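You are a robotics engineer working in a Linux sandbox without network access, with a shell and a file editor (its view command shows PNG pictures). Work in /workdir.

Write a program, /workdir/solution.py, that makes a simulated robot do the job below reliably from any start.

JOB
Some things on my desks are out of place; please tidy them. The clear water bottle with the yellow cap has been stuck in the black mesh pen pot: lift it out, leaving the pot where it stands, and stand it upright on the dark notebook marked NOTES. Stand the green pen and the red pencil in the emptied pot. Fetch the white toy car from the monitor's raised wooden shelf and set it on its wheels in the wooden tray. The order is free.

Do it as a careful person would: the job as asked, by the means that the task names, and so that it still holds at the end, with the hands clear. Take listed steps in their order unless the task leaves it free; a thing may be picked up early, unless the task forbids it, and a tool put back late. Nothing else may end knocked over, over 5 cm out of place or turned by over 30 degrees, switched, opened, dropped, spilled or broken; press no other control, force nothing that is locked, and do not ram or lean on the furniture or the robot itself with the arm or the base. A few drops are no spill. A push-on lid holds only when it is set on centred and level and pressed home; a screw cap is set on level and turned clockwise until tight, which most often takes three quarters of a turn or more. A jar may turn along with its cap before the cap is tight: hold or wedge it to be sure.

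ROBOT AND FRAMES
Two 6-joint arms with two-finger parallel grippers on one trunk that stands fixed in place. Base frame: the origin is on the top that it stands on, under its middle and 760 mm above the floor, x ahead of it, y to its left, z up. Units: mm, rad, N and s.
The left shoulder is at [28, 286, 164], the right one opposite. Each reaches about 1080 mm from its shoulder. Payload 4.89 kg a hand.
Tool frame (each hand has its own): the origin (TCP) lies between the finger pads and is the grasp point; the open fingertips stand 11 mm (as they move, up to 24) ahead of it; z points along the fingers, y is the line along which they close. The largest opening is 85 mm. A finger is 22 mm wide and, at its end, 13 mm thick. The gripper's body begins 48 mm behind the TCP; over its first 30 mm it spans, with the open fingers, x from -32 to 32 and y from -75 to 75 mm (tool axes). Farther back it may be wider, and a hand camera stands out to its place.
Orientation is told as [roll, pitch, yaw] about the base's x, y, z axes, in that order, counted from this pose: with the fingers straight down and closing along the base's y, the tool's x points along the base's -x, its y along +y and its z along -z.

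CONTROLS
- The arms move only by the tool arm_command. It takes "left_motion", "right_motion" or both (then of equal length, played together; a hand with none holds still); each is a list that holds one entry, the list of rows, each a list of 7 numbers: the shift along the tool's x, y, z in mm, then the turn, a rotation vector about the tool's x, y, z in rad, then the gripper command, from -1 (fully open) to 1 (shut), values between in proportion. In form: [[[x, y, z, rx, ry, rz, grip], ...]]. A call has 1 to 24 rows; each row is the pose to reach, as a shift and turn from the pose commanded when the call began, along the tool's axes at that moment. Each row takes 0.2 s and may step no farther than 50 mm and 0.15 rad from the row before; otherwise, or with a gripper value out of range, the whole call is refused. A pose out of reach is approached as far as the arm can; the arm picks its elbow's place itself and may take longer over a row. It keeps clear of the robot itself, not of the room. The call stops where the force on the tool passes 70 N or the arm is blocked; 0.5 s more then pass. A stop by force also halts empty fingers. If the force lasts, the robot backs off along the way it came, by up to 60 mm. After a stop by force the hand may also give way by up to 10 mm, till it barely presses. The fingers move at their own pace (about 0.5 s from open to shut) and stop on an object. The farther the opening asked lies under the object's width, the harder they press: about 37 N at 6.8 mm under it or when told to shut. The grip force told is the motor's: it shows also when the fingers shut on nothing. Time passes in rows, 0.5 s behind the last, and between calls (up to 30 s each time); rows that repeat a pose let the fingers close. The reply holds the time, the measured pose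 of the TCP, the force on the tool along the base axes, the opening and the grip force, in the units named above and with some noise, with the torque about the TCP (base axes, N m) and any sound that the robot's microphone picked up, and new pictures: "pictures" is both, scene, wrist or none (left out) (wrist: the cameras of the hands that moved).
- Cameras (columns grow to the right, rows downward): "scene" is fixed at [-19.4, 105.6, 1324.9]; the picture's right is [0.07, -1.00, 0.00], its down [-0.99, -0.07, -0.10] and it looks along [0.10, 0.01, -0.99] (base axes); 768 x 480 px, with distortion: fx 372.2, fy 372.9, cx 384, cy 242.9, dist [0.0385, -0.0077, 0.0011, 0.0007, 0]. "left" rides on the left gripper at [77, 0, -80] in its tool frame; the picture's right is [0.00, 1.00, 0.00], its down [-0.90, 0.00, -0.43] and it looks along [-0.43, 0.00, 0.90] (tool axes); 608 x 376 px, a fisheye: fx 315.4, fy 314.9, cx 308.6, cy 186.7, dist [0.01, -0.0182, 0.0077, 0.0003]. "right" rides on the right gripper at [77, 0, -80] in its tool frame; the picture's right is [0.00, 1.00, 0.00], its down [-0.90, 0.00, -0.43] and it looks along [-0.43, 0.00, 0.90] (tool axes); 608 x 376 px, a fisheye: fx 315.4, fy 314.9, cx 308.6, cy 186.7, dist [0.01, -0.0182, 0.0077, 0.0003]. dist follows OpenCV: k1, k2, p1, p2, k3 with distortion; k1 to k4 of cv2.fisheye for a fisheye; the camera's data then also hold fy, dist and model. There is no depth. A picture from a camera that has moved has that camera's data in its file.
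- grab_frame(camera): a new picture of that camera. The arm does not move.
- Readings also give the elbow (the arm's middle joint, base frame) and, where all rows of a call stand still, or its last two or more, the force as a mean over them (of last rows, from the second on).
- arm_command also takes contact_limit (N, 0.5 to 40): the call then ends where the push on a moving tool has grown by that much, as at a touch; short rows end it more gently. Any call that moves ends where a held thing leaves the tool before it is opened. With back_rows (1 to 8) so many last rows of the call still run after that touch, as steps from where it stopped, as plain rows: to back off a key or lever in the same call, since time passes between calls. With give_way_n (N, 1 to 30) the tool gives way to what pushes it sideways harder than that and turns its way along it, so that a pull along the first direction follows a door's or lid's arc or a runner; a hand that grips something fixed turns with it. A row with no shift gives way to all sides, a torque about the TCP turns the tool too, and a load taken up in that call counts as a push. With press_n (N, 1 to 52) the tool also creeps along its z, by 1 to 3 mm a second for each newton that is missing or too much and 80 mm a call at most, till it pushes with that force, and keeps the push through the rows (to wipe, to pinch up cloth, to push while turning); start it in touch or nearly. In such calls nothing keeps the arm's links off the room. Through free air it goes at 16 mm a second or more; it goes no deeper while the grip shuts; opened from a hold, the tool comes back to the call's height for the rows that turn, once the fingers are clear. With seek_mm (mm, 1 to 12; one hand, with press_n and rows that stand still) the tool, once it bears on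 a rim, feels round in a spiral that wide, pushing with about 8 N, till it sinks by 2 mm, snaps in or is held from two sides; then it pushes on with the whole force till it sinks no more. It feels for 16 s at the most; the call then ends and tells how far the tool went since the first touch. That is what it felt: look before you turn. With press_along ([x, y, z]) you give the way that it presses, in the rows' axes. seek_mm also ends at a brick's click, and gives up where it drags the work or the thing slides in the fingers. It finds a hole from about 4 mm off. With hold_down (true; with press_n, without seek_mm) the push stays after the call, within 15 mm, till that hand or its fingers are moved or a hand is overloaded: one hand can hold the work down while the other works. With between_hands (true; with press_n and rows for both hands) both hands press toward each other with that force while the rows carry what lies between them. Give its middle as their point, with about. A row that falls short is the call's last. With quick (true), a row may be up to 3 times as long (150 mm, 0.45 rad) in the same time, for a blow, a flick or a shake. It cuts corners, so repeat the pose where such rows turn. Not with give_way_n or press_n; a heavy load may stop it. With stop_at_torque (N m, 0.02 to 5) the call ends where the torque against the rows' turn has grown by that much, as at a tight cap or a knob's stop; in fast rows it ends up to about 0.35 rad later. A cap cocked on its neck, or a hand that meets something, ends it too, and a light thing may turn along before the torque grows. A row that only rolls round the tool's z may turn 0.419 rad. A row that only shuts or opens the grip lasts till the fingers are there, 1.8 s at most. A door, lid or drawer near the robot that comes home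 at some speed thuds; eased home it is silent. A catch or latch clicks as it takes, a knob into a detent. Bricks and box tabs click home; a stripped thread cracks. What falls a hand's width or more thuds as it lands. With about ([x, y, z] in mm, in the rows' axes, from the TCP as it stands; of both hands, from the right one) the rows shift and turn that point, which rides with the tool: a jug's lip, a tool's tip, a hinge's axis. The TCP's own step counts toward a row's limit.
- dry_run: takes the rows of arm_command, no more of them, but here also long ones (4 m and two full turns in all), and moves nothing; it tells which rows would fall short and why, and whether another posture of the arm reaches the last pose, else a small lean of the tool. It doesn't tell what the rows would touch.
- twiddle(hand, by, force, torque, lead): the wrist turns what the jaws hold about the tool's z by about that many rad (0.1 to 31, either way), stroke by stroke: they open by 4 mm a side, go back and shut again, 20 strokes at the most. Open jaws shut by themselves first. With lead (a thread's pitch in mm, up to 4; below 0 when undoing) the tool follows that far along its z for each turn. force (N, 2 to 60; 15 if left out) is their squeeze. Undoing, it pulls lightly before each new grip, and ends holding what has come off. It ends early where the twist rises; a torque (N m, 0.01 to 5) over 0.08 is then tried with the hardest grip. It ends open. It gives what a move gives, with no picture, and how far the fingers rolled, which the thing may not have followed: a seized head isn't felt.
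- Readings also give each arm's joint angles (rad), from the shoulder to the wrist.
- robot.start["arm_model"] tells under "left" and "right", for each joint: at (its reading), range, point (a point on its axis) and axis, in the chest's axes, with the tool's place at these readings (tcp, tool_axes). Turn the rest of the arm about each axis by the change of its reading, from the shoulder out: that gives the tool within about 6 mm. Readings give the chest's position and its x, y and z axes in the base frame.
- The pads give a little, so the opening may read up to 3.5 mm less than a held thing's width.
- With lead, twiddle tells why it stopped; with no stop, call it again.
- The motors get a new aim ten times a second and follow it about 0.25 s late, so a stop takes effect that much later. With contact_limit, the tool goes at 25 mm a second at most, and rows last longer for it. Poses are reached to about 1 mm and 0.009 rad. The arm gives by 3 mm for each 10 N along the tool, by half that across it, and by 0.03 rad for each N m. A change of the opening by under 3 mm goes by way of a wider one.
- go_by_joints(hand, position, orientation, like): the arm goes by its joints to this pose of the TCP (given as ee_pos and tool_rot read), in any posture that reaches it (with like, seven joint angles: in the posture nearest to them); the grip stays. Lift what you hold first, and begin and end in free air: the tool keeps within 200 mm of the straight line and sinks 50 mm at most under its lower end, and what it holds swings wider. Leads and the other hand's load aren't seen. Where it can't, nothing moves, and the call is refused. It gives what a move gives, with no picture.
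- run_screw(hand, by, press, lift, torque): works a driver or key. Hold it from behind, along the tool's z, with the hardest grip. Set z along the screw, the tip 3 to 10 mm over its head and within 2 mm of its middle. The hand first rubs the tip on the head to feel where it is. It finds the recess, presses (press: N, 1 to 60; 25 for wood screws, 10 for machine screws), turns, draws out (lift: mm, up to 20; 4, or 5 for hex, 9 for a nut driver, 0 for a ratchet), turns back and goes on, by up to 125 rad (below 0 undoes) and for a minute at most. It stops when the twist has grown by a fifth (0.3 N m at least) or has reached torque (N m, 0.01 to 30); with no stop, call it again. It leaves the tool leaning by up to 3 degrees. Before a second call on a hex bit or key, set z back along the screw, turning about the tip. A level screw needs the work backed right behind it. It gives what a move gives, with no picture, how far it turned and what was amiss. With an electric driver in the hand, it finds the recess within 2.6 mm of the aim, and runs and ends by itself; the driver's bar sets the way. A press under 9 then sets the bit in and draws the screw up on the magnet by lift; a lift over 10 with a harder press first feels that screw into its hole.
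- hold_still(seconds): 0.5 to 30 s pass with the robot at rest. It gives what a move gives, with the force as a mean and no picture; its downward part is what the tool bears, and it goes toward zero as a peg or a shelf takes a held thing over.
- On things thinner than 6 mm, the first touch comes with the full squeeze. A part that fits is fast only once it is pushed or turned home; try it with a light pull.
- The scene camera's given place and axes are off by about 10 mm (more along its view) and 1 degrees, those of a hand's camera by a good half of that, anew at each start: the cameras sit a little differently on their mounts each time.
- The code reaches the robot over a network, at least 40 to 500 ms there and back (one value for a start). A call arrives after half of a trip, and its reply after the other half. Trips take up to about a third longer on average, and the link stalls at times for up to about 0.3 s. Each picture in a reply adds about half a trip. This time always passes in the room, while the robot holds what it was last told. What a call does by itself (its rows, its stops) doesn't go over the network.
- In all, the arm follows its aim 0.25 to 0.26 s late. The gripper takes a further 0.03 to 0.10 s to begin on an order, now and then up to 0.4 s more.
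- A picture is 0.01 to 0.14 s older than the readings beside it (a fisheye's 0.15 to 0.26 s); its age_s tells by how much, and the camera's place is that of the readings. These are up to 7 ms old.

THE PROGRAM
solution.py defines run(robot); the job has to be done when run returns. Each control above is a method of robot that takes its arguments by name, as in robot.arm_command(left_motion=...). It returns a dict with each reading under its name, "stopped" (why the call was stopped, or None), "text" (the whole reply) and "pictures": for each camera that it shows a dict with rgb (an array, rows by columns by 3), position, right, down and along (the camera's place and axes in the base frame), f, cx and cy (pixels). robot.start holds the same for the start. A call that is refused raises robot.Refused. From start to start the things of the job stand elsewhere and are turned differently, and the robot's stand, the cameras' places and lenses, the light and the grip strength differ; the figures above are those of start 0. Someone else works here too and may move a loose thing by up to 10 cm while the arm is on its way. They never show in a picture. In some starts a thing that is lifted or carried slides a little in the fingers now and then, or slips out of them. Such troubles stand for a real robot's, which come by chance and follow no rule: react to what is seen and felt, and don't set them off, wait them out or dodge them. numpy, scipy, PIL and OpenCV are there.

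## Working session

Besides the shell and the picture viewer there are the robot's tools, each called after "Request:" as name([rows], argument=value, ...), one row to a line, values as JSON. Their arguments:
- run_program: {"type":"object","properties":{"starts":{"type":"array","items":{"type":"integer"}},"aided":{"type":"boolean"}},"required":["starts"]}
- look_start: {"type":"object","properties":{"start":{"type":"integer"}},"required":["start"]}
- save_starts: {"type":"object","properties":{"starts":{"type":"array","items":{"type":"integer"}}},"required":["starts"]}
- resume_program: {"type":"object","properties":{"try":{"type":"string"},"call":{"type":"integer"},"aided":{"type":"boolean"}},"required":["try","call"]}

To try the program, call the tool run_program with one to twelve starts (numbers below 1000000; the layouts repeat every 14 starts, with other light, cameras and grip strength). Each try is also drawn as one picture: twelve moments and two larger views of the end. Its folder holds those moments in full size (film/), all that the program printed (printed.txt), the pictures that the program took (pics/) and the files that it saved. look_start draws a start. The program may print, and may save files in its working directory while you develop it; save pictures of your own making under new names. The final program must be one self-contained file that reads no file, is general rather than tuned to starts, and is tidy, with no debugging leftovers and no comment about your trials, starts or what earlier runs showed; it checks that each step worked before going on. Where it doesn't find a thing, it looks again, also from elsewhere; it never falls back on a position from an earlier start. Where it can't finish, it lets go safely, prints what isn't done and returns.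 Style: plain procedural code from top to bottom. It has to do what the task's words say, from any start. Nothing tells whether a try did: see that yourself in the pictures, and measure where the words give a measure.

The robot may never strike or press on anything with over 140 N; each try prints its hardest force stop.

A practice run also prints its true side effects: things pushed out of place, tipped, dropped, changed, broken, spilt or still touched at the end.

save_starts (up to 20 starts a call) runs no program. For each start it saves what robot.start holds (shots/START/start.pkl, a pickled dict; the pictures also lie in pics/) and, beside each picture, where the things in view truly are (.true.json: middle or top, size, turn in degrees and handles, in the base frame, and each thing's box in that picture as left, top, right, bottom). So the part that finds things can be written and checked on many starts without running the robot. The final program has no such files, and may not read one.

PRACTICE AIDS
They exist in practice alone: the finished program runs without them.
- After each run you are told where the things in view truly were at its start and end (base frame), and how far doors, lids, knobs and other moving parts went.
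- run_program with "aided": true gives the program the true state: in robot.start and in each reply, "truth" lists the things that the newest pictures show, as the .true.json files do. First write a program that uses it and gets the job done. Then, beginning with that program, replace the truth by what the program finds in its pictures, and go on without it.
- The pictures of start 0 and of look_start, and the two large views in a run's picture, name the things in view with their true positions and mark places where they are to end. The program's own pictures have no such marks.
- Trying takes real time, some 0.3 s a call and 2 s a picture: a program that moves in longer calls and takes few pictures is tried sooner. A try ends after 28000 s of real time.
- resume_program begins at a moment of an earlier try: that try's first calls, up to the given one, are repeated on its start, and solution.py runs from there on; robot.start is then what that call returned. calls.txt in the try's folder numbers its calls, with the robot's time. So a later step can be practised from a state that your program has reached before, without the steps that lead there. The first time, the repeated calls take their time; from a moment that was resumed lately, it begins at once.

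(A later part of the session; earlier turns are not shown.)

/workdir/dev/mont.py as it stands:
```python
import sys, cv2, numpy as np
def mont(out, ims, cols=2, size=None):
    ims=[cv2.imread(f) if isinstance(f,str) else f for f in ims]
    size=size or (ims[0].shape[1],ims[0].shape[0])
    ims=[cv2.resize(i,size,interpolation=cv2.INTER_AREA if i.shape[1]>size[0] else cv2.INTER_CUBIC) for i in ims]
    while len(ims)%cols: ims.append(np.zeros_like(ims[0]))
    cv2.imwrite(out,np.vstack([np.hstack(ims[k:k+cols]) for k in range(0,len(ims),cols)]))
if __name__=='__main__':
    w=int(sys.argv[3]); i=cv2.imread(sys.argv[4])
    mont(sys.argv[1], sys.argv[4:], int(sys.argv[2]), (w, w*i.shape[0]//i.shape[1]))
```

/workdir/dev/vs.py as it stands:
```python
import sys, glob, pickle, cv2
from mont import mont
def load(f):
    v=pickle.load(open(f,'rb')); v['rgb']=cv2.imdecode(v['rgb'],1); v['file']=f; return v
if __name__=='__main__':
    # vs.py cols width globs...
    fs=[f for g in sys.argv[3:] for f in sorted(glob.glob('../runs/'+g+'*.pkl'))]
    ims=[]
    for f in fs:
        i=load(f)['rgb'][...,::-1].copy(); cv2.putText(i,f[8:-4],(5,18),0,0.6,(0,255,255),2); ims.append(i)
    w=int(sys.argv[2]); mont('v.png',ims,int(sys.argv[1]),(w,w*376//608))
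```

Request:
run_program(starts=[106,107,108,109,110,111,112,114,115,116,117,118], aided=true)

```text
start 106: the program ran to its end; ended at 653 s after 376 calls; force stops 0; side effects: none; picture: runs/033_start106/film.png
truly, at the start (base frame, mm): water bottle middle [350.0, 0.0, 111.0], turned 0.0 degrees; notebook middle [390.0, -160.0, 7.0], turned -88.0 degrees; pen middle [61.0, 133.0, 5.0], turned 17.0 degrees; pen pot top [350.0, 0.0, 4.0], turned 0.0 degrees; pencil middle [219.0, -89.0, 4.0], turned 91.0 degrees; toy coupe middle [-103.0, 947.0, 167.0], turned 4.0 degrees; wooden tray top [480.0, 60.0, 6.0], turned 90.0 degrees; spray bottle trigger middle [513.0, -266.0, 225.0], turned to -0.0 degrees (shut 0.0, open 20.0); spray bottle middle [550.0, -267.0, 135.0], turned 0.0 degrees; lid middle [350.0, 0.0, 214.0], turned 0.0 degrees; capo jaw middle [476.0, -310.0, 6.0], turned to -0.0 degrees (shut 0.0, open 25.0); guitar capo middle [462.0, -312.0, 6.0], turned 100.0 degrees; water dish middle [540.0, -400.0, 20.0], turned 0.0 degrees; power strip switch middle [602.0, 215.0, 40.0], turned to 12.0 degrees (shut -12.0, open 12.0); wooden tray middle [480.0, 60.0, 23.0], turned 90.0 degrees; patch lead middle [358.0, -375.0, 11.0]
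truly, at the end (base frame, mm): water bottle middle [386.0, -161.0, 120.0], turned 2.0 degrees; notebook middle [390.0, -160.0, 7.0], turned -88.0 degrees; pen middle [356.0, 0.0, 62.0], turned -33.0 degrees; pen pot top [349.0, 3.0, 4.0], turned -1.0 degrees; pencil middle [358.0, -11.0, 76.0], turned 150.0 degrees; toy coupe middle [477.0, 59.0, 18.0], turned -136.0 degrees; wooden tray top [480.0, 60.0, 6.0], turned 90.0 degrees; studio speaker middle [47.0, 1036.0, 247.0], turned -17.0 degrees
truly, parts that move: spray bottle trigger turns from 0 (shut) to 20 (open) degrees: -0 at the start, -0 to -0 on the way, -0 at the end; capo jaw turns from 0 (shut) to 25 (open) degrees: -0 at the start, -0 to -0 on the way, -0 at the end; power strip switch turns from -12 (shut) to 12 (open) degrees: 12 at the start, 12 to 12 on the way, 12 at the end; drive gain knob turns from 0 (shut) to 270 (open) degrees: 135 at the start, 135 to 135 on the way, 135 at the end; drive pedal footswitch slides from 0 (shut) to 2 (open) mm: -0 at the start, -0 to -0 on the way, -0 at the end; drive tone knob turns from 0 (shut) to 270 (open) degrees: 135 at the start, 135 to 135 on the way, 135 at the end; tempo dial turns from 0 (shut) to 270 (open) degrees: 67.5 at the start, 67.5 to 67.5 on the way, 67.5 at the end; metronome switch turns from -12 (shut) to 12 (open) degrees: -12 at the start, -12 to -12 on the way, -12 at the end
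257 car into the tray: stopped in row 1 (left hand): the held thing left the tool; the commanded pose is now the measured one
443 pencil into the pot: the left arm did not get where it should (stopped in row 7 (left hand): the held thing left the tool; the commanded pose is now the measured one)
516 pencil into the pot: the fingers are 0 mm apart and do not hold it as they should

start 107: the program ran to its end; ended at 556 s after 293 calls; force stops 0; side effects: none; picture: runs/033_start107/film.png
truly, at the start (base frame, mm): water bottle middle [400.0, 0.0, 111.0], turned 0.0 degrees; notebook middle [440.0, -160.0, 7.0], turned -88.0 degrees; pen middle [98.0, 39.0, 5.0], turned 92.0 degrees; pen pot top [400.0, 0.0, 4.0], turned 0.0 degrees; pencil middle [292.0, -161.0, 4.0], turned 105.0 degrees; toy coupe middle [-53.0, 947.0, 167.0], turned 4.0 degrees; wooden tray top [530.0, 60.0, 6.0], turned 90.0 degrees; spray bottle trigger middle [563.0, -270.0, 225.0], turned to -0.0 degrees (shut 0.0, open 20.0); lid middle [400.0, 0.0, 214.0], turned 0.0 degrees; spray bottle middle [600.0, -270.0, 135.0], turned 0.0 degrees; wooden tray middle [530.0, 60.0, 23.0], turned 90.0 degrees; power strip switch middle [652.0, 215.0, 40.0], turned to 12.0 degrees (shut -12.0, open 12.0); water dish middle [590.0, -400.0, 20.0], turned 0.0 degrees; pen pot middle [400.0, 0.0, 49.0], turned 0.0 degrees; harmonica middle [400.0, 200.0, 11.0], turned -105.0 degrees; capo jaw middle [526.0, -310.0, 6.0], turned to -0.0 degrees (shut 0.0, open 25.0)
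truly, at the end (base frame, mm): water bottle middle [440.0, -157.0, 120.0], turned 2.0 degrees; notebook middle [440.0, -160.0, 7.0], turned -88.0 degrees; pen middle [406.0, 0.0, 63.0], turned -21.0 degrees; pen pot top [400.0, 0.0, 4.0], turned 0.0 degrees; pencil middle [414.0, -11.0, 76.0], turned -19.0 degrees; toy coupe middle [525.0, 62.0, 18.0], turned -180.0 degrees; wooden tray top [530.0, 60.0, 6.0], turned 90.0 degrees; studio speaker middle [97.0, 1036.0, 247.0], turned -17.0 degrees
truly, parts that move: spray bottle trigger turns from 0 (shut) to 20 (open) degrees: -0 at the start, -0 to -0 on the way, -0 at the end; power strip switch turns from -12 (shut) to 12 (open) degrees: 12 at the start, 12 to 12 on the way, 12 at the end; capo jaw turns from 0 (shut) to 25 (open) degrees: -0 at the start, -0 to -0 on the way, -0 at the end; tempo dial turns from 0 (shut) to 270 (open) degrees: 67.5 at the start, 67.5 to 67.5 on the way, 67.5 at the end; metronome switch turns from -12 (shut) to 12 (open) degrees: -12 at the start, -12 to -12 on the way, -12 at the end; drive gain knob turns from 0 (shut) to 270 (open) degrees: 135 at the start, 135 to 135 on the way, 135 at the end; drive pedal footswitch slides from 0 (shut) to 2 (open) mm: -0 at the start, -0 to -0 on the way, -0 at the end; drive tone knob turns from 0 (shut) to 270 (open) degrees: 135 at the start, 135 to 135 on the way, 135 at the end
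256 car into the tray: the left arm did not get where it should (stopped in row 2 (left hand): the held thing left the tool; the commanded pose is now the measured one)
397 pen into the pot: stopped in row 14 (left hand): the held thing left the tool; the commanded pose is now the measured one

start 108: the program ran to its end; ended at 448 s after 290 calls; force stops 0; side effects: none; picture: runs/033_start108/film.png
truly, at the start (base frame, mm): water bottle middle [400.0, 0.0, 111.0], turned 0.0 degrees; notebook middle [440.0, -160.0, 7.0], turned -88.0 degrees; pen middle [109.0, -22.0, 5.0], turned 115.0 degrees; pen pot top [400.0, 0.0, 4.0], turned 0.0 degrees; pencil middle [249.0, -132.0, 4.0], turned 94.0 degrees; toy coupe middle [-53.0, 947.0, 167.0], turned 4.0 degrees; wooden tray top [530.0, 60.0, 6.0], turned 90.0 degrees; spray bottle trigger middle [563.0, -270.0, 225.0], turned to -0.0 degrees (shut 0.0, open 20.0); lid middle [400.0, 0.0, 214.0], turned 0.0 degrees; power strip switch middle [652.0, 215.0, 40.0], turned to 12.0 degrees (shut -12.0, open 12.0); spray bottle middle [600.0, -270.0, 135.0], turned 0.0 degrees; water dish middle [590.0, -400.0, 20.0], turned 0.0 degrees; wooden tray middle [530.0, 60.0, 23.0], turned 90.0 degrees; aa battery middle [501.0, 314.0, 7.0], turned 20.0 degrees; crumpled paper ball middle [549.0, -520.0, 16.0]; harmonica middle [400.0, 200.0, 11.0], turned -105.0 degrees
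truly, at the end (base frame, mm): water bottle middle [438.0, -159.0, 120.0], turned 0.0 degrees; notebook middle [440.0, -160.0, 7.0], turned -88.0 degrees; pen middle [403.0, -4.0, 62.0], turned 120.0 degrees; pen pot top [400.0, 0.0, 4.0], turned 0.0 degrees; pencil middle [415.0, -8.0, 76.0], turned 122.0 degrees; toy coupe middle [526.0, 58.0, 18.0], turned -137.0 degrees; wooden tray top [530.0, 60.0, 6.0], turned 90.0 degrees; studio speaker middle [97.0, 1036.0, 247.0], turned -17.0 degrees
truly, parts that move: spray bottle trigger turns from 0 (shut) to 20 (open) degrees: -0 at the start, -0 to -0 on the way, -0 at the end; power strip switch turns from -12 (shut) to 12 (open) degrees: 12 at the start, 12 to 12 on the way, 12 at the end; capo jaw turns from 0 (shut) to 25 (open) degrees: -0 at the start, -0 to -0 on the way, -0 at the end; tempo dial turns from 0 (shut) to 270 (open) degrees: 67.5 at the start, 67.5 to 67.5 on the way, 67.5 at the end; metronome switch turns from -12 (shut) to 12 (open) degrees: -12 at the start, -12 to -12 on the way, -12 at the end; drive gain knob turns from 0 (shut) to 270 (open) degrees: 135 at the start, 135 to 135 on the way, 135 at the end; drive pedal footswitch slides from 0 (shut) to 2 (open) mm: -0 at the start, -0 to -0 on the way, -0 at the end; drive tone knob turns from 0 (shut) to 270 (open) degrees: 135 at the start, 135 to 135 on the way, 135 at the end
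323 pencil into the pot: the pencil is not where it should be

start 109: the program ran to its end; ended at 438 s after 264 calls; force stops 0; side effects: none; picture: runs/033_start109/film.png
truly, at the start (base frame, mm): water bottle middle [400.0, 0.0, 111.0], turned 0.0 degrees; notebook middle [440.0, -160.0, 7.0], turned -88.0 degrees; pen middle [260.0, -50.0, 5.0], turned 96.0 degrees; pen pot top [400.0, 0.0, 4.0], turned 0.0 degrees; pencil middle [152.0, -84.0, 4.0], turned 145.0 degrees; toy coupe middle [-53.0, 947.0, 167.0], turned 4.0 degrees; wooden tray top [530.0, 60.0, 6.0], turned 90.0 degrees; spray bottle trigger middle [563.0, -270.0, 225.0], turned to -0.0 degrees (shut 0.0, open 20.0); lid middle [400.0, 0.0, 214.0], turned 0.0 degrees; spray bottle middle [600.0, -270.0, 135.0], turned 0.0 degrees; power strip switch middle [652.0, 215.0, 40.0], turned to 12.0 degrees (shut -12.0, open 12.0); wooden tray middle [530.0, 60.0, 23.0], turned 90.0 degrees; pen pot middle [400.0, 0.0, 49.0], turned 0.0 degrees; capo jaw middle [526.0, -310.0, 6.0], turned to -0.0 degrees (shut 0.0, open 25.0); guitar capo middle [512.0, -312.0, 6.0], turned 100.0 degrees; water dish middle [590.0, -400.0, 20.0], turned 0.0 degrees
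truly, at the end (base frame, mm): water bottle middle [437.0, -160.0, 120.0], turned 2.0 degrees; notebook middle [440.0, -160.0, 7.0], turned -88.0 degrees; pen middle [403.0, -5.0, 62.0], turned 122.0 degrees; pen pot top [400.0, 0.0, 4.0], turned 0.0 degrees; pencil middle [416.0, -7.0, 76.0], turned 127.0 degrees; toy coupe middle [529.0, 62.0, 18.0], turned 134.0 degrees; wooden tray top [530.0, 60.0, 6.0], turned 90.0 degrees; studio speaker middle [97.0, 1036.0, 247.0], turned -17.0 degrees
truly, parts that move: spray bottle trigger turns from 0 (shut) to 20 (open) degrees: -0 at the start, -0 to -0 on the way, -0 at the end; power strip switch turns from -12 (shut) to 12 (open) degrees: 12 at the start, 12 to 12 on the way, 12 at the end; capo jaw turns from 0 (shut) to 25 (open) degrees: -0 at the start, -0 to -0 on the way, -0 at the end; drive tone knob turns from 0 (shut) to 270 (open) degrees: 135 at the start, 135 to 135 on the way, 135 at the end; tempo dial turns from 0 (shut) to 270 (open) degrees: 67.5 at the start, 67.5 to 67.5 on the way, 67.5 at the end; metronome switch turns from -12 (shut) to 12 (open) degrees: -12 at the start, -12 to -12 on the way, -12 at the end; drive gain knob turns from 0 (shut) to 270 (open) degrees: 135 at the start, 135 to 135 on the way, 135 at the end; drive pedal footswitch slides from 0 (shut) to 2 (open) mm: -0 at the start, -0 to -0 on the way, -0 at the end

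start 110: the program ran to its end; ended at 487 s after 262 calls; force stops 0; side effects: none; picture: runs/033_start110/film.png
truly, at the start (base frame, mm): water bottle middle [350.0, 50.0, 111.0], turned 0.0 degrees; notebook middle [390.0, -110.0, 7.0], turned -88.0 degrees; pen middle [245.0, -20.0, 5.0], turned 98.0 degrees; pen pot top [350.0, 50.0, 4.0], turned 0.0 degrees; pencil middle [125.0, -9.0, 4.0], turned 111.0 degrees; toy coupe middle [-103.0, 997.0, 167.0], turned 4.0 degrees; wooden tray top [480.0, 110.0, 6.0], turned 90.0 degrees; spray bottle trigger middle [513.0, -215.0, 226.0], turned to -0.0 degrees (shut 0.0, open 20.0); spray bottle middle [550.0, -217.0, 135.0], turned 0.0 degrees; power strip switch middle [602.0, 265.0, 40.0], turned to 12.0 degrees (shut -12.0, open 12.0); capo jaw middle [476.0, -260.0, 6.0], turned to -0.0 degrees (shut 0.0, open 25.0); guitar capo middle [462.0, -262.0, 6.0], turned 100.0 degrees; water dish middle [540.0, -350.0, 20.0], turned 0.0 degrees; aa battery middle [451.0, 364.0, 7.0], turned 20.0 degrees; lid middle [350.0, 50.0, 214.0], turned 0.0 degrees; patch lead middle [358.0, -325.0, 11.0]
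truly, at the end (base frame, mm): water bottle middle [388.0, -109.0, 120.0], turned 1.0 degrees; notebook middle [390.0, -110.0, 7.0], turned -88.0 degrees; pen middle [356.0, 52.0, 62.0], turned 161.0 degrees; pen pot top [350.0, 50.0, 4.0], turned 0.0 degrees; pencil middle [362.0, 39.0, 75.0], turned 158.0 degrees; toy coupe middle [476.0, 110.0, 18.0], turned -134.0 degrees; wooden tray top [480.0, 110.0, 6.0], turned 90.0 degrees; brightness button middle [28.0, 955.0, 356.0], slid to -0.0 (shut 0.0, open 1.0)
truly, parts that move: spray bottle trigger turns from 0 (shut) to 20 (open) degrees: -0 at the start, -0 to -0 on the way, -0 at the end; power strip switch turns from -12 (shut) to 12 (open) degrees: 12 at the start, 12 to 12 on the way, 12 at the end; capo jaw turns from 0 (shut) to 25 (open) degrees: -0 at the start, -0 to -0 on the way, -0 at the end; drive gain knob turns from 0 (shut) to 270 (open) degrees: 135 at the start, 135 to 135 on the way, 135 at the end; tempo dial turns from 0 (shut) to 270 (open) degrees: 67.5 at the start, 67.5 to 67.5 on the way, 67.5 at the end; drive tone knob turns from 0 (shut) to 270 (open) degrees: 135 at the start, 135 to 135 on the way, 135 at the end; drive pedal footswitch slides from 0 (shut) to 2 (open) mm: -0 at the start, -0 to -0 on the way, -0 at the end; echo time knob turns from 0 (shut) to 270 (open) degrees: 135 at the start, 135 to 135 on the way, 135 at the end

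start 111: the program ran to its end; ended at 559 s after 266 calls; force stops 0; side effects: none; picture: runs/033_start111/film.png
truly, at the start (base frame, mm): water bottle middle [400.0, 0.0, 111.0], turned 0.0 degrees; notebook middle [416.0, -140.0, 7.0], turned -87.0 degrees; pen middle [79.0, -139.0, 5.0], turned 87.0 degrees; pen pot top [400.0, 0.0, 4.0], turned 0.0 degrees; pencil middle [165.0, 97.0, 4.0], turned -98.0 degrees; toy coupe middle [-53.0, 947.0, 167.0], turned 4.0 degrees; wooden tray top [530.0, 60.0, 6.0], turned 90.0 degrees; spray bottle trigger middle [563.0, -270.0, 225.0], turned to -0.0 degrees (shut 0.0, open 20.0); power strip switch middle [652.0, 215.0, 40.0], turned to 12.0 degrees (shut -12.0, open 12.0); spray bottle middle [600.0, -270.0, 135.0], turned 0.0 degrees; aa battery middle [501.0, 314.0, 7.0], turned 20.0 degrees; guitar string box middle [541.0, 418.0, 12.0], turned -81.0 degrees; bass string box middle [545.0, 418.0, 4.0], turned -90.0 degrees; guitar pick middle [435.0, 371.0, 5.0], turned -180.0 degrees; wooden tray middle [530.0, 60.0, 23.0], turned 90.0 degrees; lid middle [400.0, 0.0, 214.0], turned 0.0 degrees
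truly, at the end (base frame, mm): water bottle middle [415.0, -140.0, 120.0], turned 0.0 degrees; notebook middle [416.0, -140.0, 7.0], turned -87.0 degrees; pen middle [405.0, -3.0, 62.0], turned 151.0 degrees; pen pot top [400.0, 0.0, 4.0], turned 0.0 degrees; pencil middle [419.0, 4.0, 77.0], turned -20.0 degrees; toy coupe middle [527.0, 57.0, 18.0], turned -135.0 degrees; wooden tray top [530.0, 60.0, 6.0], turned 90.0 degrees; microphone middle [320.0, 1090.0, 529.0], turned 0.0 degrees; microphone boom middle [672.0, 1027.0, 504.0], turned to -0.1 degrees (shut 0.0, open 40.0); studio speaker middle [97.0, 1036.0, 247.0], turned -17.0 degrees
truly, parts that move: spray bottle trigger turns from 0 (shut) to 20 (open) degrees: -0 at the start, -0 to -0 on the way, -0 at the end; power strip switch turns from -12 (shut) to 12 (open) degrees: 12 at the start, 12 to 12 on the way, 12 at the end; capo jaw turns from 0 (shut) to 25 (open) degrees: -0 at the start, -0 to -0 on the way, -0 at the end; drive gain knob turns from 0 (shut) to 270 (open) degrees: 135 at the start, 135 to 135 on the way, 135 at the end; tempo dial turns from 0 (shut) to 270 (open) degrees: 67.5 at the start, 67.5 to 67.5 on the way, 67.5 at the end; metronome switch turns from -12 (shut) to 12 (open) degrees: -12 at the start, -12 to -12 on the way, -12 at the end; drive pedal footswitch slides from 0 (shut) to 2 (open) mm: -0 at the start, -0 to -0 on the way, -0 at the end; drive tone knob turns from 0 (shut) to 270 (open) degrees: 135 at the start, 135 to 135 on the way, 135 at the end

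start 112: the program ran to its end; ended at 601 s after 352 calls; force stops 0; side effects: none; picture: runs/033_start112/film.png
truly, at the start (base frame, mm): water bottle middle [400.0, 0.0, 111.0], turned 0.0 degrees; notebook middle [440.0, -160.0, 7.0], turned -88.0 degrees; pen middle [108.0, 7.0, 5.0], turned -103.0 degrees; pencil middle [122.0, -89.0, 4.0], turned 1.0 degrees; toy coupe middle [-53.0, 947.0, 167.0], turned 4.0 degrees; wooden tray top [530.0, 60.0, 6.0], turned 90.0 degrees; spray bottle trigger middle [563.0, -270.0, 225.0], turned to -0.0 degrees (shut 0.0, open 20.0); spray bottle middle [600.0, -270.0, 135.0], turned 0.0 degrees; lid middle [400.0, 0.0, 214.0], turned 0.0 degrees; water dish middle [590.0, -400.0, 20.0], turned 0.0 degrees; capo jaw middle [526.0, -310.0, 6.0], turned to -0.0 degrees (shut 0.0, open 25.0); power strip switch middle [652.0, 215.0, 40.0], turned to 12.0 degrees (shut -12.0, open 12.0); wooden tray middle [530.0, 60.0, 23.0], turned 90.0 degrees; guitar capo middle [512.0, -312.0, 6.0], turned 100.0 degrees; crumpled paper ball middle [549.0, -520.0, 16.0]; pen pot middle [400.0, 0.0, 49.0], turned 0.0 degrees
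truly, at the end (base frame, mm): water bottle middle [436.0, -160.0, 120.0], turned 0.0 degrees; notebook middle [440.0, -160.0, 7.0], turned -88.0 degrees; pen middle [399.0, 6.0, 62.0], turned -107.0 degrees; pen pot top [400.0, 0.0, 4.0], turned 0.0 degrees; pencil middle [412.0, 13.0, 76.0], turned 74.0 degrees; toy coupe middle [527.0, 62.0, 18.0], turned -179.0 degrees; wooden tray top [530.0, 60.0, 6.0], turned 90.0 degrees; microphone middle [320.0, 1090.0, 529.0], turned 0.0 degrees; microphone boom middle [672.0, 1027.0, 504.0], turned to -0.1 degrees (shut 0.0, open 40.0); studio speaker middle [97.0, 1036.0, 247.0], turned -17.0 degrees
truly, parts that move: spray bottle trigger turns from 0 (shut) to 20 (open) degrees: -0 at the start, -0 to -0 on the way, -0 at the end; capo jaw turns from 0 (shut) to 25 (open) degrees: -0 at the start, -0 to -0 on the way, -0 at the end; power strip switch turns from -12 (shut) to 12 (open) degrees: 12 at the start, 12 to 12 on the way, 12 at the end; tempo dial turns from 0 (shut) to 270 (open) degrees: 67.5 at the start, 67.5 to 67.5 on the way, 67.5 at the end; metronome switch turns from -12 (shut) to 12 (open) degrees: -12 at the start, -12 to -12 on the way, -12 at the end; drive gain knob turns from 0 (shut) to 270 (open) degrees: 135 at the start, 135 to 135 on the way, 135 at the end; drive tone knob turns from 0 (shut) to 270 (open) degrees: 135 at the start, 135 to 135 on the way, 135 at the end; monitor screen turns from 0 (shut) to 15 (open) degrees: -0 at the start, -0 to -0 on the way, -0 at the end

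start 114: the program ran to its end; ended at 583 s after 328 calls; force stops 0; side effects: none; picture: runs/033_start114/film.png
truly, at the start (base frame, mm): water bottle middle [400.0, 0.0, 111.0], turned 0.0 degrees; notebook middle [550.0, -141.0, 7.0], turned -89.0 degrees; pen middle [69.0, -188.0, 5.0], turned 172.0 degrees; pencil middle [133.0, 77.0, 4.0], turned -138.0 degrees; toy coupe middle [-53.0, 947.0, 167.0], turned 4.0 degrees; wooden tray top [530.0, 60.0, 6.0], turned 90.0 degrees; spray bottle trigger middle [563.0, -270.0, 225.0], turned to -0.0 degrees (shut 0.0, open 20.0); spray bottle middle [600.0, -270.0, 135.0], turned 0.0 degrees; lid middle [400.0, 0.0, 214.0], turned 0.0 degrees; water dish middle [590.0, -400.0, 20.0], turned 0.0 degrees; power strip switch middle [652.0, 215.0, 40.0], turned to 12.0 degrees (shut -12.0, open 12.0); capo jaw middle [526.0, -310.0, 6.0], turned to -0.0 degrees (shut 0.0, open 25.0); crumpled paper ball middle [549.0, -520.0, 16.0]; wooden tray middle [530.0, 60.0, 23.0], turned 90.0 degrees; guitar capo middle [512.0, -312.0, 6.0], turned 100.0 degrees; harmonica middle [400.0, 200.0, 11.0], turned -105.0 degrees
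truly, at the end (base frame, mm): water bottle middle [545.0, -144.0, 120.0], turned 0.0 degrees; notebook middle [550.0, -141.0, 7.0], turned -89.0 degrees; pen middle [391.0, -19.0, 66.0], turned 179.0 degrees; pen pot top [397.0, -1.0, 4.0], turned 0.0 degrees; pencil middle [405.0, -14.0, 75.0], turned 119.0 degrees; toy coupe middle [525.0, 62.0, 18.0], turned 176.0 degrees; wooden tray top [530.0, 60.0, 6.0], turned 90.0 degrees; microphone middle [320.0, 1090.0, 529.0], turned 0.0 degrees; microphone boom middle [672.0, 1027.0, 504.0], turned to -0.1 degrees (shut 0.0, open 40.0); studio speaker middle [97.0, 1036.0, 247.0], turned -17.0 degrees
truly, parts that move: spray bottle trigger turns from 0 (shut) to 20 (open) degrees: -0 at the start, -0 to -0 on the way, -0 at the end; power strip switch turns from -12 (shut) to 12 (open) degrees: 12 at the start, 12 to 12 on the way, 12 at the end; capo jaw turns from 0 (shut) to 25 (open) degrees: -0 at the start, -0 to -0 on the way, -0 at the end; tempo dial turns from 0 (shut) to 270 (open) degrees: 67.5 at the start, 67.5 to 67.5 on the way, 67.5 at the end; metronome switch turns from -12 (shut) to 12 (open) degrees: -12 at the start, -12 to -12 on the way, -12 at the end; drive gain knob turns from 0 (shut) to 270 (open) degrees: 135 at the start, 135 to 135 on the way, 135 at the end; drive pedal footswitch slides from 0 (shut) to 2 (open) mm: -0 at the start, -0 to -0 on the way, -0 at the end; drive tone knob turns from 0 (shut) to 270 (open) degrees: 135 at the start, 135 to 135 on the way, 135 at the end
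314 pen into the pot: the left arm did not get where it should (stopped in row 20 (left hand): the held thing left the tool; the commanded pose is now the measured one)

start 115: the program ran to its end; ended at 479 s after 275 calls; force stops 0; side effects: none; picture: runs/033_start115/film.png
truly, at the start (base frame, mm): water bottle middle [400.0, 0.0, 111.0], turned 0.0 degrees; notebook middle [440.0, -160.0, 7.0], turned -88.0 degrees; pen middle [162.0, -219.0, 5.0], turned 34.0 degrees; pen pot top [400.0, 0.0, 4.0], turned 0.0 degrees; pencil middle [154.0, 33.0, 4.0], turned 66.0 degrees; toy coupe middle [-53.0, 947.0, 167.0], turned 4.0 degrees; wooden tray top [530.0, 60.0, 6.0], turned 90.0 degrees; spray bottle trigger middle [563.0, -270.0, 225.0], turned to -0.0 degrees (shut 0.0, open 20.0); spray bottle middle [600.0, -270.0, 135.0], turned 0.0 degrees; lid middle [400.0, 0.0, 214.0], turned 0.0 degrees; guitar capo middle [512.0, -312.0, 6.0], turned 100.0 degrees; wooden tray middle [530.0, 60.0, 23.0], turned 90.0 degrees; capo jaw middle [526.0, -310.0, 6.0], turned to -0.0 degrees (shut 0.0, open 25.0); power strip switch middle [652.0, 215.0, 40.0], turned to 12.0 degrees (shut -12.0, open 12.0); patch lead middle [408.0, -375.0, 11.0]; water dish middle [590.0, -400.0, 20.0], turned 0.0 degrees
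truly, at the end (base frame, mm): water bottle middle [437.0, -161.0, 120.0], turned 1.0 degrees; notebook middle [440.0, -160.0, 7.0], turned -88.0 degrees; pen middle [407.0, -2.0, 62.0], turned -35.0 degrees; pen pot top [399.0, 0.0, 4.0], turned 0.0 degrees; pencil middle [409.0, -13.0, 76.0], turned -35.0 degrees; toy coupe middle [525.0, 60.0, 18.0], turned -180.0 degrees; wooden tray top [530.0, 60.0, 6.0], turned 90.0 degrees; microphone middle [320.0, 1090.0, 529.0], turned 0.0 degrees; microphone boom middle [672.0, 1027.0, 504.0], turned to -0.1 degrees (shut 0.0, open 40.0); studio speaker middle [97.0, 1036.0, 247.0], turned -17.0 degrees
truly, parts that move: spray bottle trigger turns from 0 (shut) to 20 (open) degrees: -0 at the start, -0 to -0 on the way, -0 at the end; capo jaw turns from 0 (shut) to 25 (open) degrees: -0 at the start, -0 to -0 on the way, -0 at the end; power strip switch turns from -12 (shut) to 12 (open) degrees: 12 at the start, 12 to 12 on the way, 12 at the end; drive tone knob turns from 0 (shut) to 270 (open) degrees: 135 at the start, 135 to 135 on the way, 135 at the end; drive gain knob turns from 0 (shut) to 270 (open) degrees: 135 at the start, 135 to 135 on the way, 135 at the end; tempo dial turns from 0 (shut) to 270 (open) degrees: 67.5 at the start, 67.5 to 67.5 on the way, 67.5 at the end; metronome switch turns from -12 (shut) to 12 (open) degrees: -12 at the start, -12 to -12 on the way, -12 at the end; drive pedal footswitch slides from 0 (shut) to 2 (open) mm: -0 at the start, -0 to -0 on the way, -0 at the end

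start 116: the program ran to its end; ended at 515 s after 278 calls; force stops 0; side effects: none; picture: runs/033_start116/film.png
truly, at the start (base frame, mm): water bottle middle [350.0, 50.0, 111.0], turned 0.0 degrees; notebook middle [390.0, -110.0, 7.0], turned -88.0 degrees; pen middle [112.0, 219.0, 5.0], turned -50.0 degrees; pen pot top [350.0, 50.0, 4.0], turned 0.0 degrees; pencil middle [120.0, -111.0, 4.0], turned 132.0 degrees; wooden tray top [480.0, 110.0, 6.0], turned 90.0 degrees; spray bottle trigger middle [513.0, -220.0, 225.0], turned to -0.0 degrees (shut 0.0, open 20.0); spray bottle middle [550.0, -220.0, 135.0], turned 0.0 degrees; lid middle [350.0, 50.0, 214.0], turned 0.0 degrees; power strip switch middle [602.0, 265.0, 40.0], turned to 12.0 degrees (shut -12.0, open 12.0); capo jaw middle [476.0, -260.0, 6.0], turned to -0.0 degrees (shut 0.0, open 25.0); guitar capo middle [462.0, -262.0, 6.0], turned 100.0 degrees; water dish middle [540.0, -350.0, 20.0], turned 0.0 degrees; aa battery middle [451.0, 364.0, 7.0], turned 20.0 degrees; wooden tray middle [480.0, 110.0, 23.0], turned 90.0 degrees; harmonica middle [350.0, 250.0, 11.0], turned -105.0 degrees
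truly, at the end (base frame, mm): water bottle middle [388.0, -113.0, 120.0], turned 1.0 degrees; notebook middle [390.0, -110.0, 7.0], turned -88.0 degrees; pen middle [354.0, 45.0, 63.0], turned -29.0 degrees; pen pot top [349.0, 50.0, 4.0], turned 0.0 degrees; pencil middle [366.0, 49.0, 76.0], turned 149.0 degrees; toy coupe middle [472.0, 91.0, 18.0], turned 130.0 degrees; wooden tray top [480.0, 110.0, 6.0], turned 90.0 degrees; microphone boom middle [622.0, 1077.0, 504.0], turned to -0.1 degrees (shut 0.0, open 40.0)
truly, parts that move: spray bottle trigger turns from 0 (shut) to 20 (open) degrees: -0 at the start, -0 to -0 on the way, -0 at the end; power strip switch turns from -12 (shut) to 12 (open) degrees: 12 at the start, 12 to 12 on the way, 12 at the end; capo jaw turns from 0 (shut) to 25 (open) degrees: -0 at the start, -0 to -0 on the way, -0 at the end; drive gain knob turns from 0 (shut) to 270 (open) degrees: 135 at the start, 135 to 135 on the way, 135 at the end; tempo dial turns from 0 (shut) to 270 (open) degrees: 67.5 at the start, 67.5 to 67.5 on the way, 67.5 at the end; drive tone knob turns from 0 (shut) to 270 (open) degrees: 135 at the start, 135 to 135 on the way, 135 at the end; drive pedal footswitch slides from 0 (shut) to 2 (open) mm: -0 at the start, -0 to -0 on the way, -0 at the end; echo time knob turns from 0 (shut) to 270 (open) degrees: 135 at the start, 135 to 135 on the way, 135 at the end

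start 117: the program ran to its end; ended at 518 s after 296 calls; force stops 0; side effects: none; picture: runs/033_start117/film.png
truly, at the start (base frame, mm): water bottle middle [350.0, 0.0, 111.0], turned 0.0 degrees; notebook middle [390.0, -160.0, 7.0], turned -88.0 degrees; pen middle [135.0, 45.0, 5.0], turned -91.0 degrees; pen pot top [350.0, 0.0, 4.0], turned 0.0 degrees; pencil middle [207.0, -116.0, 4.0], turned 82.0 degrees; toy coupe middle [-103.0, 947.0, 167.0], turned 4.0 degrees; wooden tray top [480.0, 60.0, 6.0], turned 90.0 degrees; spray bottle trigger middle [513.0, -270.0, 225.0], turned to -0.0 degrees (shut 0.0, open 20.0); spray bottle middle [550.0, -270.0, 135.0], turned 0.0 degrees; lid middle [350.0, 0.0, 214.0], turned 0.0 degrees; water dish middle [540.0, -400.0, 20.0], turned 0.0 degrees; capo jaw middle [476.0, -310.0, 6.0], turned to -0.0 degrees (shut 0.0, open 25.0); power strip switch middle [602.0, 215.0, 40.0], turned to 12.0 degrees (shut -12.0, open 12.0); guitar capo middle [462.0, -312.0, 6.0], turned 100.0 degrees; crumpled paper ball middle [499.0, -520.0, 16.0]; patch lead middle [358.0, -375.0, 11.0]
truly, at the end (base frame, mm): water bottle middle [390.0, -159.0, 120.0], turned 2.0 degrees; notebook middle [390.0, -160.0, 7.0], turned -88.0 degrees; pen middle [351.0, 5.0, 62.0], turned -121.0 degrees; pen pot top [350.0, 0.0, 4.0], turned 0.0 degrees; pencil middle [351.0, 19.0, 77.0], turned 59.0 degrees; toy coupe middle [483.0, 62.0, 18.0], turned 136.0 degrees; wooden tray top [475.0, 57.0, 6.0], turned 88.0 degrees; studio speaker middle [47.0, 1036.0, 247.0], turned -17.0 degrees
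truly, parts that move: spray bottle trigger turns from 0 (shut) to 20 (open) degrees: -0 at the start, -0 to -0 on the way, -0 at the end; capo jaw turns from 0 (shut) to 25 (open) degrees: -0 at the start, -0 to -0 on the way, -0 at the end; power strip switch turns from -12 (shut) to 12 (open) degrees: 12 at the start, 12 to 12 on the way, 12 at the end; drive gain knob turns from 0 (shut) to 270 (open) degrees: 135 at the start, 135 to 135 on the way, 135 at the end; drive pedal footswitch slides from 0 (shut) to 2 (open) mm: -0 at the start, -0 to -0 on the way, -0 at the end; drive tone knob turns from 0 (shut) to 270 (open) degrees: 135 at the start, 135 to 135 on the way, 135 at the end; tempo dial turns from 0 (shut) to 270 (open) degrees: 67.5 at the start, 67.5 to 67.5 on the way, 67.5 at the end; metronome switch turns from -12 (shut) to 12 (open) degrees: -12 at the start, -12 to -12 on the way, -12 at the end
249 car into the tray: the left arm did not get where it should (stopped in row 2 (left hand): the held thing left the tool; the commanded pose is now the measured one)
376 pen into the pot: stopped in row 1 (left hand): the held thing left the tool; the commanded pose is now the measured one

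start 118: the program ran to its end; ended at 947 s after 585 calls; force stops 0; side effects: water bottle tipped; water bottle/cap was dropped, not set down; picture: runs/033_start118/film.png
truly, at the start (base frame, mm): water bottle middle [400.0, 0.0, 111.0], turned 0.0 degrees; notebook middle [440.0, -160.0, 7.0], turned -88.0 degrees; pen middle [220.0, -5.0, 5.0], turned 171.0 degrees; pen pot top [400.0, 0.0, 4.0], turned 0.0 degrees; pencil middle [78.0, -143.0, 4.0], turned 137.0 degrees; toy coupe middle [-53.0, 947.0, 167.0], turned 4.0 degrees; wooden tray top [530.0, 60.0, 6.0], turned 90.0 degrees; spray bottle trigger middle [563.0, -270.0, 225.0], turned to -0.0 degrees (shut 0.0, open 20.0); lid middle [400.0, 0.0, 214.0], turned 0.0 degrees; spray bottle middle [600.0, -270.0, 135.0], turned 0.0 degrees; power strip switch middle [652.0, 215.0, 40.0], turned to 12.0 degrees (shut -12.0, open 12.0); water dish middle [590.0, -400.0, 20.0], turned 0.0 degrees; wooden tray middle [530.0, 60.0, 23.0], turned 90.0 degrees; capo jaw middle [526.0, -310.0, 6.0], turned to -0.0 degrees (shut 0.0, open 25.0); guitar capo middle [512.0, -312.0, 6.0], turned 100.0 degrees; harmonica middle [400.0, 200.0, 11.0], turned -105.0 degrees
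truly, at the end (base frame, mm): notebook middle [440.0, -160.0, 7.0], turned -88.0 degrees; pen middle [417.0, 3.0, 62.0], turned 152.0 degrees; pen pot top [412.0, 5.0, 4.0], turned 2.0 degrees; pencil middle [430.0, 10.0, 76.0], turned 160.0 degrees; toy coupe middle [535.0, 61.0, 18.0], turned 87.0 degrees; wooden tray top [532.0, 59.0, 6.0], turned 90.0 degrees; studio speaker middle [97.0, 1036.0, 247.0], turned -17.0 degrees
truly, parts that move: spray bottle trigger turns from 0 (shut) to 20 (open) degrees: -0 at the start, -0 to -0 on the way, -0 at the end; power strip switch turns from -12 (shut) to 12 (open) degrees: 12 at the start, 12 to 12 on the way, 12 at the end; capo jaw turns from 0 (shut) to 25 (open) degrees: -0 at the start, -0 to -0 on the way, -0 at the end; tempo dial turns from 0 (shut) to 270 (open) degrees: 67.5 at the start, 67.5 to 67.5 on the way, 67.5 at the end; metronome switch turns from -12 (shut) to 12 (open) degrees: -12 at the start, -12 to -12 on the way, -12 at the end; drive gain knob turns from 0 (shut) to 270 (open) degrees: 135 at the start, 135 to 135 on the way, 135 at the end; drive pedal footswitch slides from 0 (shut) to 2 (open) mm: -0 at the start, -0 to -0 on the way, -0 at the end; drive tone knob turns from 0 (shut) to 270 (open) degrees: 135 at the start, 135 to 135 on the way, 135 at the end
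480 the cap is nowhere to be seen
676 the cap is nowhere to be seen
756 bottle onto the notebook: the cap is nowhere to be seen
830 the cap is nowhere to be seen
903 the cap is nowhere to be seen
947 Not done: bottle onto the notebook
```

```bash
cd /workdir/runs; cut -c1-200 033_start118/log.txt | grep -v "find tray\|find notebook\|find_pot\|cap.*None" | sed -n 1,75p
```

```text
65 76.5 calibrate (np.int64(1435), np.float64(0.5625975020986322)) [-0.004  0.004  0.003  5.096  2.414 -3.918]
65 76.5 find cap 1-11 [400.1   0.1 210.9] err [ 0.1  0.1 -3.1] 
65 76.5 find pen 1-11 [218.8  -5.7   5. ] err [-1.2 -0.7  0. ] (9.0, 51.0) 
65 76.5 find pencil 1-11 [  79.2 -141.7    4. ] err [ 1.2  1.3 -0. ] (13.0, 24.0) 
65 76.5 find car 13-19 [-54.7 950.4 165.2] err [-1.7  3.4 -1.8] yaw 4 (4.0) roll 0.0 (tilt 0) 0.82 
65 76.5 survey 2586
79 131.5 find cap 23-24 [399.8   0.9 212.4] err [-0.2  0.9 -1.6] 
80 134.3 set_opening 60 60.5 [390.  -65.8 335.9 -36.3  -9.9]
83 138.4 refind_cap [398.7   1.2 212.4] err [-1.3  1.2 -1.6]
86 144.0 set_opening 0 31.4 [398.9   1.  224.5  13.4  -0. ]
92 155.4 stop stopped in row 10 (left hand): the force on the tool changed by as muc [437.9, -160.5, 233.6] [0.0, 0.5, -3.0]
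93 156.9 set_opening 70 70.1 [ 437.9 -160.5  233.6   13.4   -0. ]
100 166.4 find cap 27-28 [ 439.4 -159.   219.9] err [ 0.4  1.  -3.1] 
113 189.8 find car 31-32 None 
116 194.0 find car 31-33 [-55.  949.7 165.4] err [-2.   2.7 -1.6] yaw 4 (4.0) roll 0.0 (tilt 0) 0.78 
117 200.5 set_opening 80.0 80.3 [-36.7 777.1 400.1 105.1  15. ]
127 214.8 fit_car 3 [-54.7 947.4 168. ] err [-1.7  0.4  1. ] yaw 5 (4.0) roll 0.0 (tilt 0) 0.91 [0.91 0.49 0.56 0.23 0.55 0.5 ]
127 214.8 fit_car 1 [-53.6 946.9 165.3] err [-0.6 -0.1 -1.7] yaw 7 (4.0) roll 0.0 (tilt 0) 0.81 [0.81 0.47 0.42 0.62 0.42 0.43]
128 222.0 stop stopped in row 22 (left hand): the force on the tool changed by as muc [-58.1, 945.5, 172.7] [0.5, -1.1, 1.3]
130 224.6 set_opening 0 26.8 [-57.4 945.3 182.4 212.5 -42.3]
138 251.1 stop stopped in row 19 (left hand): the force on the tool changed by as muc [532.2, 63.5, 33.0] [0.1, -0.1, 1.0]
140 253.6 set_opening 54.8 54.9 [532.   63.5  33.9 -90.4 -41.8]
147 264.8 find car 37-38 [534.8  59.5  15.7] err [-0.2 -1.5 -2.3] yaw 87 (87.0) roll 0.0 (tilt 0) 0.86 
153 274.5 find pot 39-40 [400.7   2.2  96. ] err [ 0.7  2.2 47. ] 
159 282.0 find pen 41-42 [220.   -5.7   5. ] err [-0.  -0.7  0. ] (9.0, 51.0) 
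160 282.0 plan_into_pot left pen [263. -13.  27.  -9. -35.] -30 51.0 -17
161 288.3 set_opening 28.0 27.6 [191.1 -67.2 320.1 -52.4 -10.1]
164 293.4 barrel_end 43 60.0
166 298.3 set_opening 0 12.3 [265.  -12.7  30.   -9.8 -35. ]
168 299.4 barrel_end 44 61.0
175 309.3 barrel_end 46 60.0
175 309.3 hanging_stick [81.1 -0.  87.9] 37 planned [81.8 -0.  83.5] truth (76, [134.0, 274.0], 'est foot z', array([400.1,  13.6, 135.6]))
178 319.0 stop stopped in row 14 (left hand): the force on the tool changed by as muc [411.4, 6.6, 123.1] [-0.6, 0.3, -0.1]
179 320.5 set_opening 18.9 18.9 [411.4   6.1 123.1 -30.2  38.9]
189 333.6 find pot 47-49 [412.7   7.2  96. ] err [ 0.7  3.2 47. ] 
189 333.6 leaning_in_pot pen -32.63280880436541 [[-2.0, -2.0, 45.0], [-1.0, -2.0, 55.0], [4.0, -4.0, 65.0], [9.0, -7.0, 75.0], [16.0, -11.0, 85.0], [22.0, -14.0, 95.0]]
195 341.3 find pot 50-51 [412.7   7.2  96. ] err [ 0.7  3.2 47. ] 
201 349.4 find pencil 52-53 [  78.1 -142.9    4. ] err [0.1 0.1 0. ] (13.0, 24.0) 
202 349.4 plan_into_pot left pencil [  99. -162.   27.  -43.  -35.] -30 13.0 -38
203 354.7 set_opening 28.0 28.1 [  30.1 -187.3  320.7  -74.6  -10.1]
206 359.4 barrel_end 54 97.0
207 363.3 stop stopped in row 13 (left hand): the force on the tool changed by as muc [100.7, -163.1, 25.7] [-0.5, 1.5, 0.2]
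209 365.9 set_opening 0 6.8 [ 100.2 -162.8   28.7  -42.2  -35.1]
211 367.1 barrel_end 55 97.0
218 378.4 barrel_end 57 97.0
218 378.4 hanging_stick [81.2 -0.  84.4] 35 planned [81.2 -0.  84.4] truth (77, [135.0, 304.0], 'est foot z', array([402.2,  19.9, 137. ]))
221 388.2 stop stopped in row 14 (left hand): the force on the tool changed by as muc [413.0, 14.1, 121.9] [-0.2, 0.4, 0.4]
222 389.7 set_opening 13.8 14.0 [413.   14.1 121.9 -30.1  40.8]
232 403.3 find pot 58-60 [412.7   7.2  96. ] err [ 0.7  2.2 47. ] 
232 403.3 leaning_in_pot pencil -2.1227558772364703 [[-4.0, 10.0, 45.0], [2.0, 8.0, 55.0], [9.0, 6.0, 65.0], [15.0, 4.0, 75.0], [23.0, 1.0, 85.0], [29.0, -1.0, 95.0]]
283 480.2 !! the cap is nowhere to be seen
290 491.5 find car 78-79 [534.7  59.9  16.2] err [-0.3 -1.1 -1.8] yaw 88 (87.0) roll 0.0 (tilt 0) 0.87 
299 505.4 find pot 80-82 [410.7   4.2  96. ] err [-1.3 -0.8 47. ] 
299 505.4 leaning_in_pot pen -25.33546655592858 [[-2.0, 1.0, 45.0], [1.0, -0.0, 55.0], [7.0, -3.0, 65.0], [13.0, -6.0, 75.0], [19.0, -9.0, 85.0], [24.0, -11.0, 95.0]]
308 516.6 find pot 83-85 [412.7   7.2  96. ] err [ 0.7  2.2 47. ] 
308 516.6 leaning_in_pot pencil -1.288222122598547 [[-4.0, 11.0, 45.0], [2.0, 9.0, 55.0], [8.0, 7.0, 65.0], [15.0, 4.0, 75.0], [23.0, 1.0, 85.0], [28.0, -1.0, 95.0]]
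353 580.7 find cap 95-100 [ 439.4 -160.9  213.8] err [ 0.4 -0.9 -9.2] 
354 583.0 set_opening 60 60.3 [ 376.1 -180.6  401.4 -109.9  -10.2]
357 588.5 refind_cap [ 441.8 -159.2  213.8] err [ 2.8  0.8 -9.2]
360 594.0 set_opening 0 31.3 [ 442.2 -159.5  225.8   -7.8   -0. ]
366 605.3 stop stopped in row 12 (left hand): the force on the tool changed by as muc [557.9, -178.4, 225.8] [0.1, -0.5, -3.2]
367 606.8 SOUND thud
367 606.8 set_opening 70 69.9 [ 556.9 -178.2  225.6   -7.9   -0.1]
413 675.6 !! the cap is nowhere to be seen
465 755.5 !! bottle onto the notebook: the cap is nowhere to be seen
512 830.0 !! the cap is nowhere to be seen
558 902.6 !! the cap is nowhere to be seen
565 914.1 find car 165-166 [534.5  59.7  15.2] err [-0.5 -1.3 -2.8] yaw 87 (87.0) roll 0.0 (tilt 0) 0.85 
574 926.7 find pot 167-169 [410.7   4.2  96. ] err [-1.3 -0.8 47. ] 
574 926.7 leaning_in_pot pen -24.840882610233635 [[-1.0, 1.0, 45.0], [1.0, 0.0, 55.0], [6.0, -2.0, 65.0], [13.0, -5.0, 75.0], [19.0, -9.0, 85.0], [24.0, -11.0, 95.0]]
583 937.0 find pot 170-172 [412.7   7.2  96. ] err [ 0.7  2.2 47. ] 
583 937.0 leaning_in_pot pencil -0.19710034281975153 [[-5.0, 11.0, 45.0], [2.0, 8.0, 55.0], [8.0, 7.0, 65.0], [15.0, 4.0, 75.0], [22.0, 2.0, 85.0], [27.0, -0.0, 95.0]]
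585 946.7 !! Not done: bottle onto the notebook
```

View /workdir/runs/033_start118/film.png

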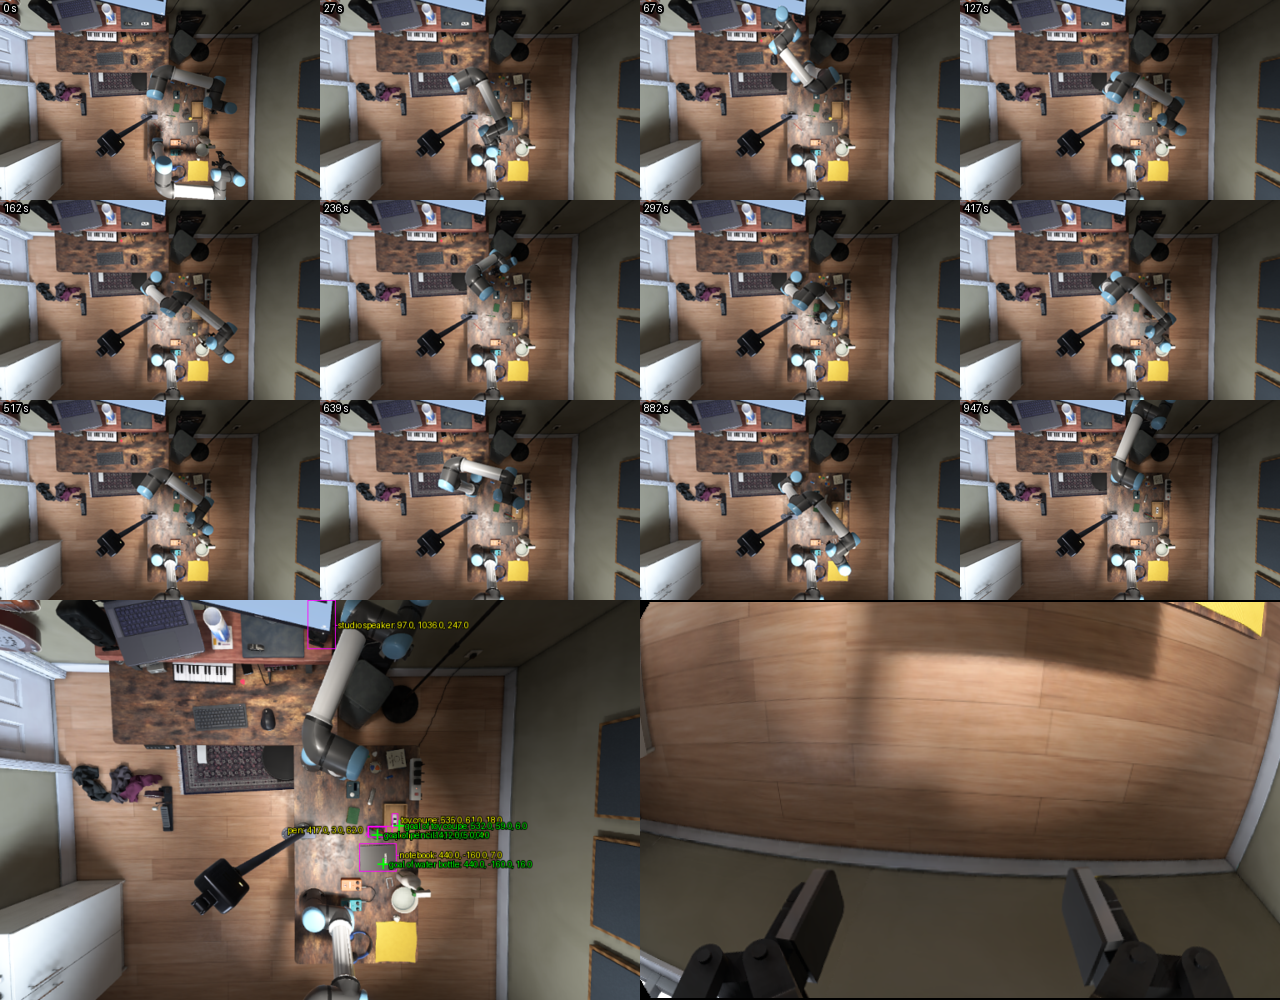

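```bash
cd /workdir/dev; grep "find notebook" ../runs/033_start118/log.txt | cut -c1-130; python3 vs.py 4 450 '033_start118/v06[1-5]_' '033_start118/v08[67]_' '033_start118/v10[12]_' '033_start118/v04[345]_'; ls ../runs/033_start118/film | head -20
```

```text
65 76.5 find notebook 1-11 [ 437.  -158.4   13. ] err [-3.   1.6  6. ] yaw 0 (-88.0) 0.7
73 123.0 find notebook 21-22 [ 439.  -159.4   13. ] err [-1.   0.6  6. ] yaw 0 (-88.0) 0.61
90 148.3 find notebook 26-26 [ 438.5 -160.8   13. ] err [-1.5 -0.8  6. ] yaw 3 (-88.0) 0.76
100 166.4 find notebook 27-28 [ 440.  -159.4   13. ] err [-0.   0.6  6. ] yaw 0 (-88.0) 0.54
314 524.8 find notebook 86-87 [ 439.6 -159.3   13. ] err [-0.4  0.7  6. ] yaw 3 (-88.0) 0.44
364 598.5 find notebook 102-102 [ 557.6 -177.1   13. ] err [117.6 -17.1   6. ] yaw 168 (-88.0) 0.49
420 688.0 find notebook 118-119 [ 438.1 -162.7   13. ] err [-1.9 -2.7  6. ] yaw 3 (-88.0) 0.56
00_0s.png
01_27s.png
02_67s.png
03_127s.png
04_162s.png
05_236s.png
06_297s.png
07_417s.png
08_517s.png
09_639s.png
10_882s.png
11_947s.png
```

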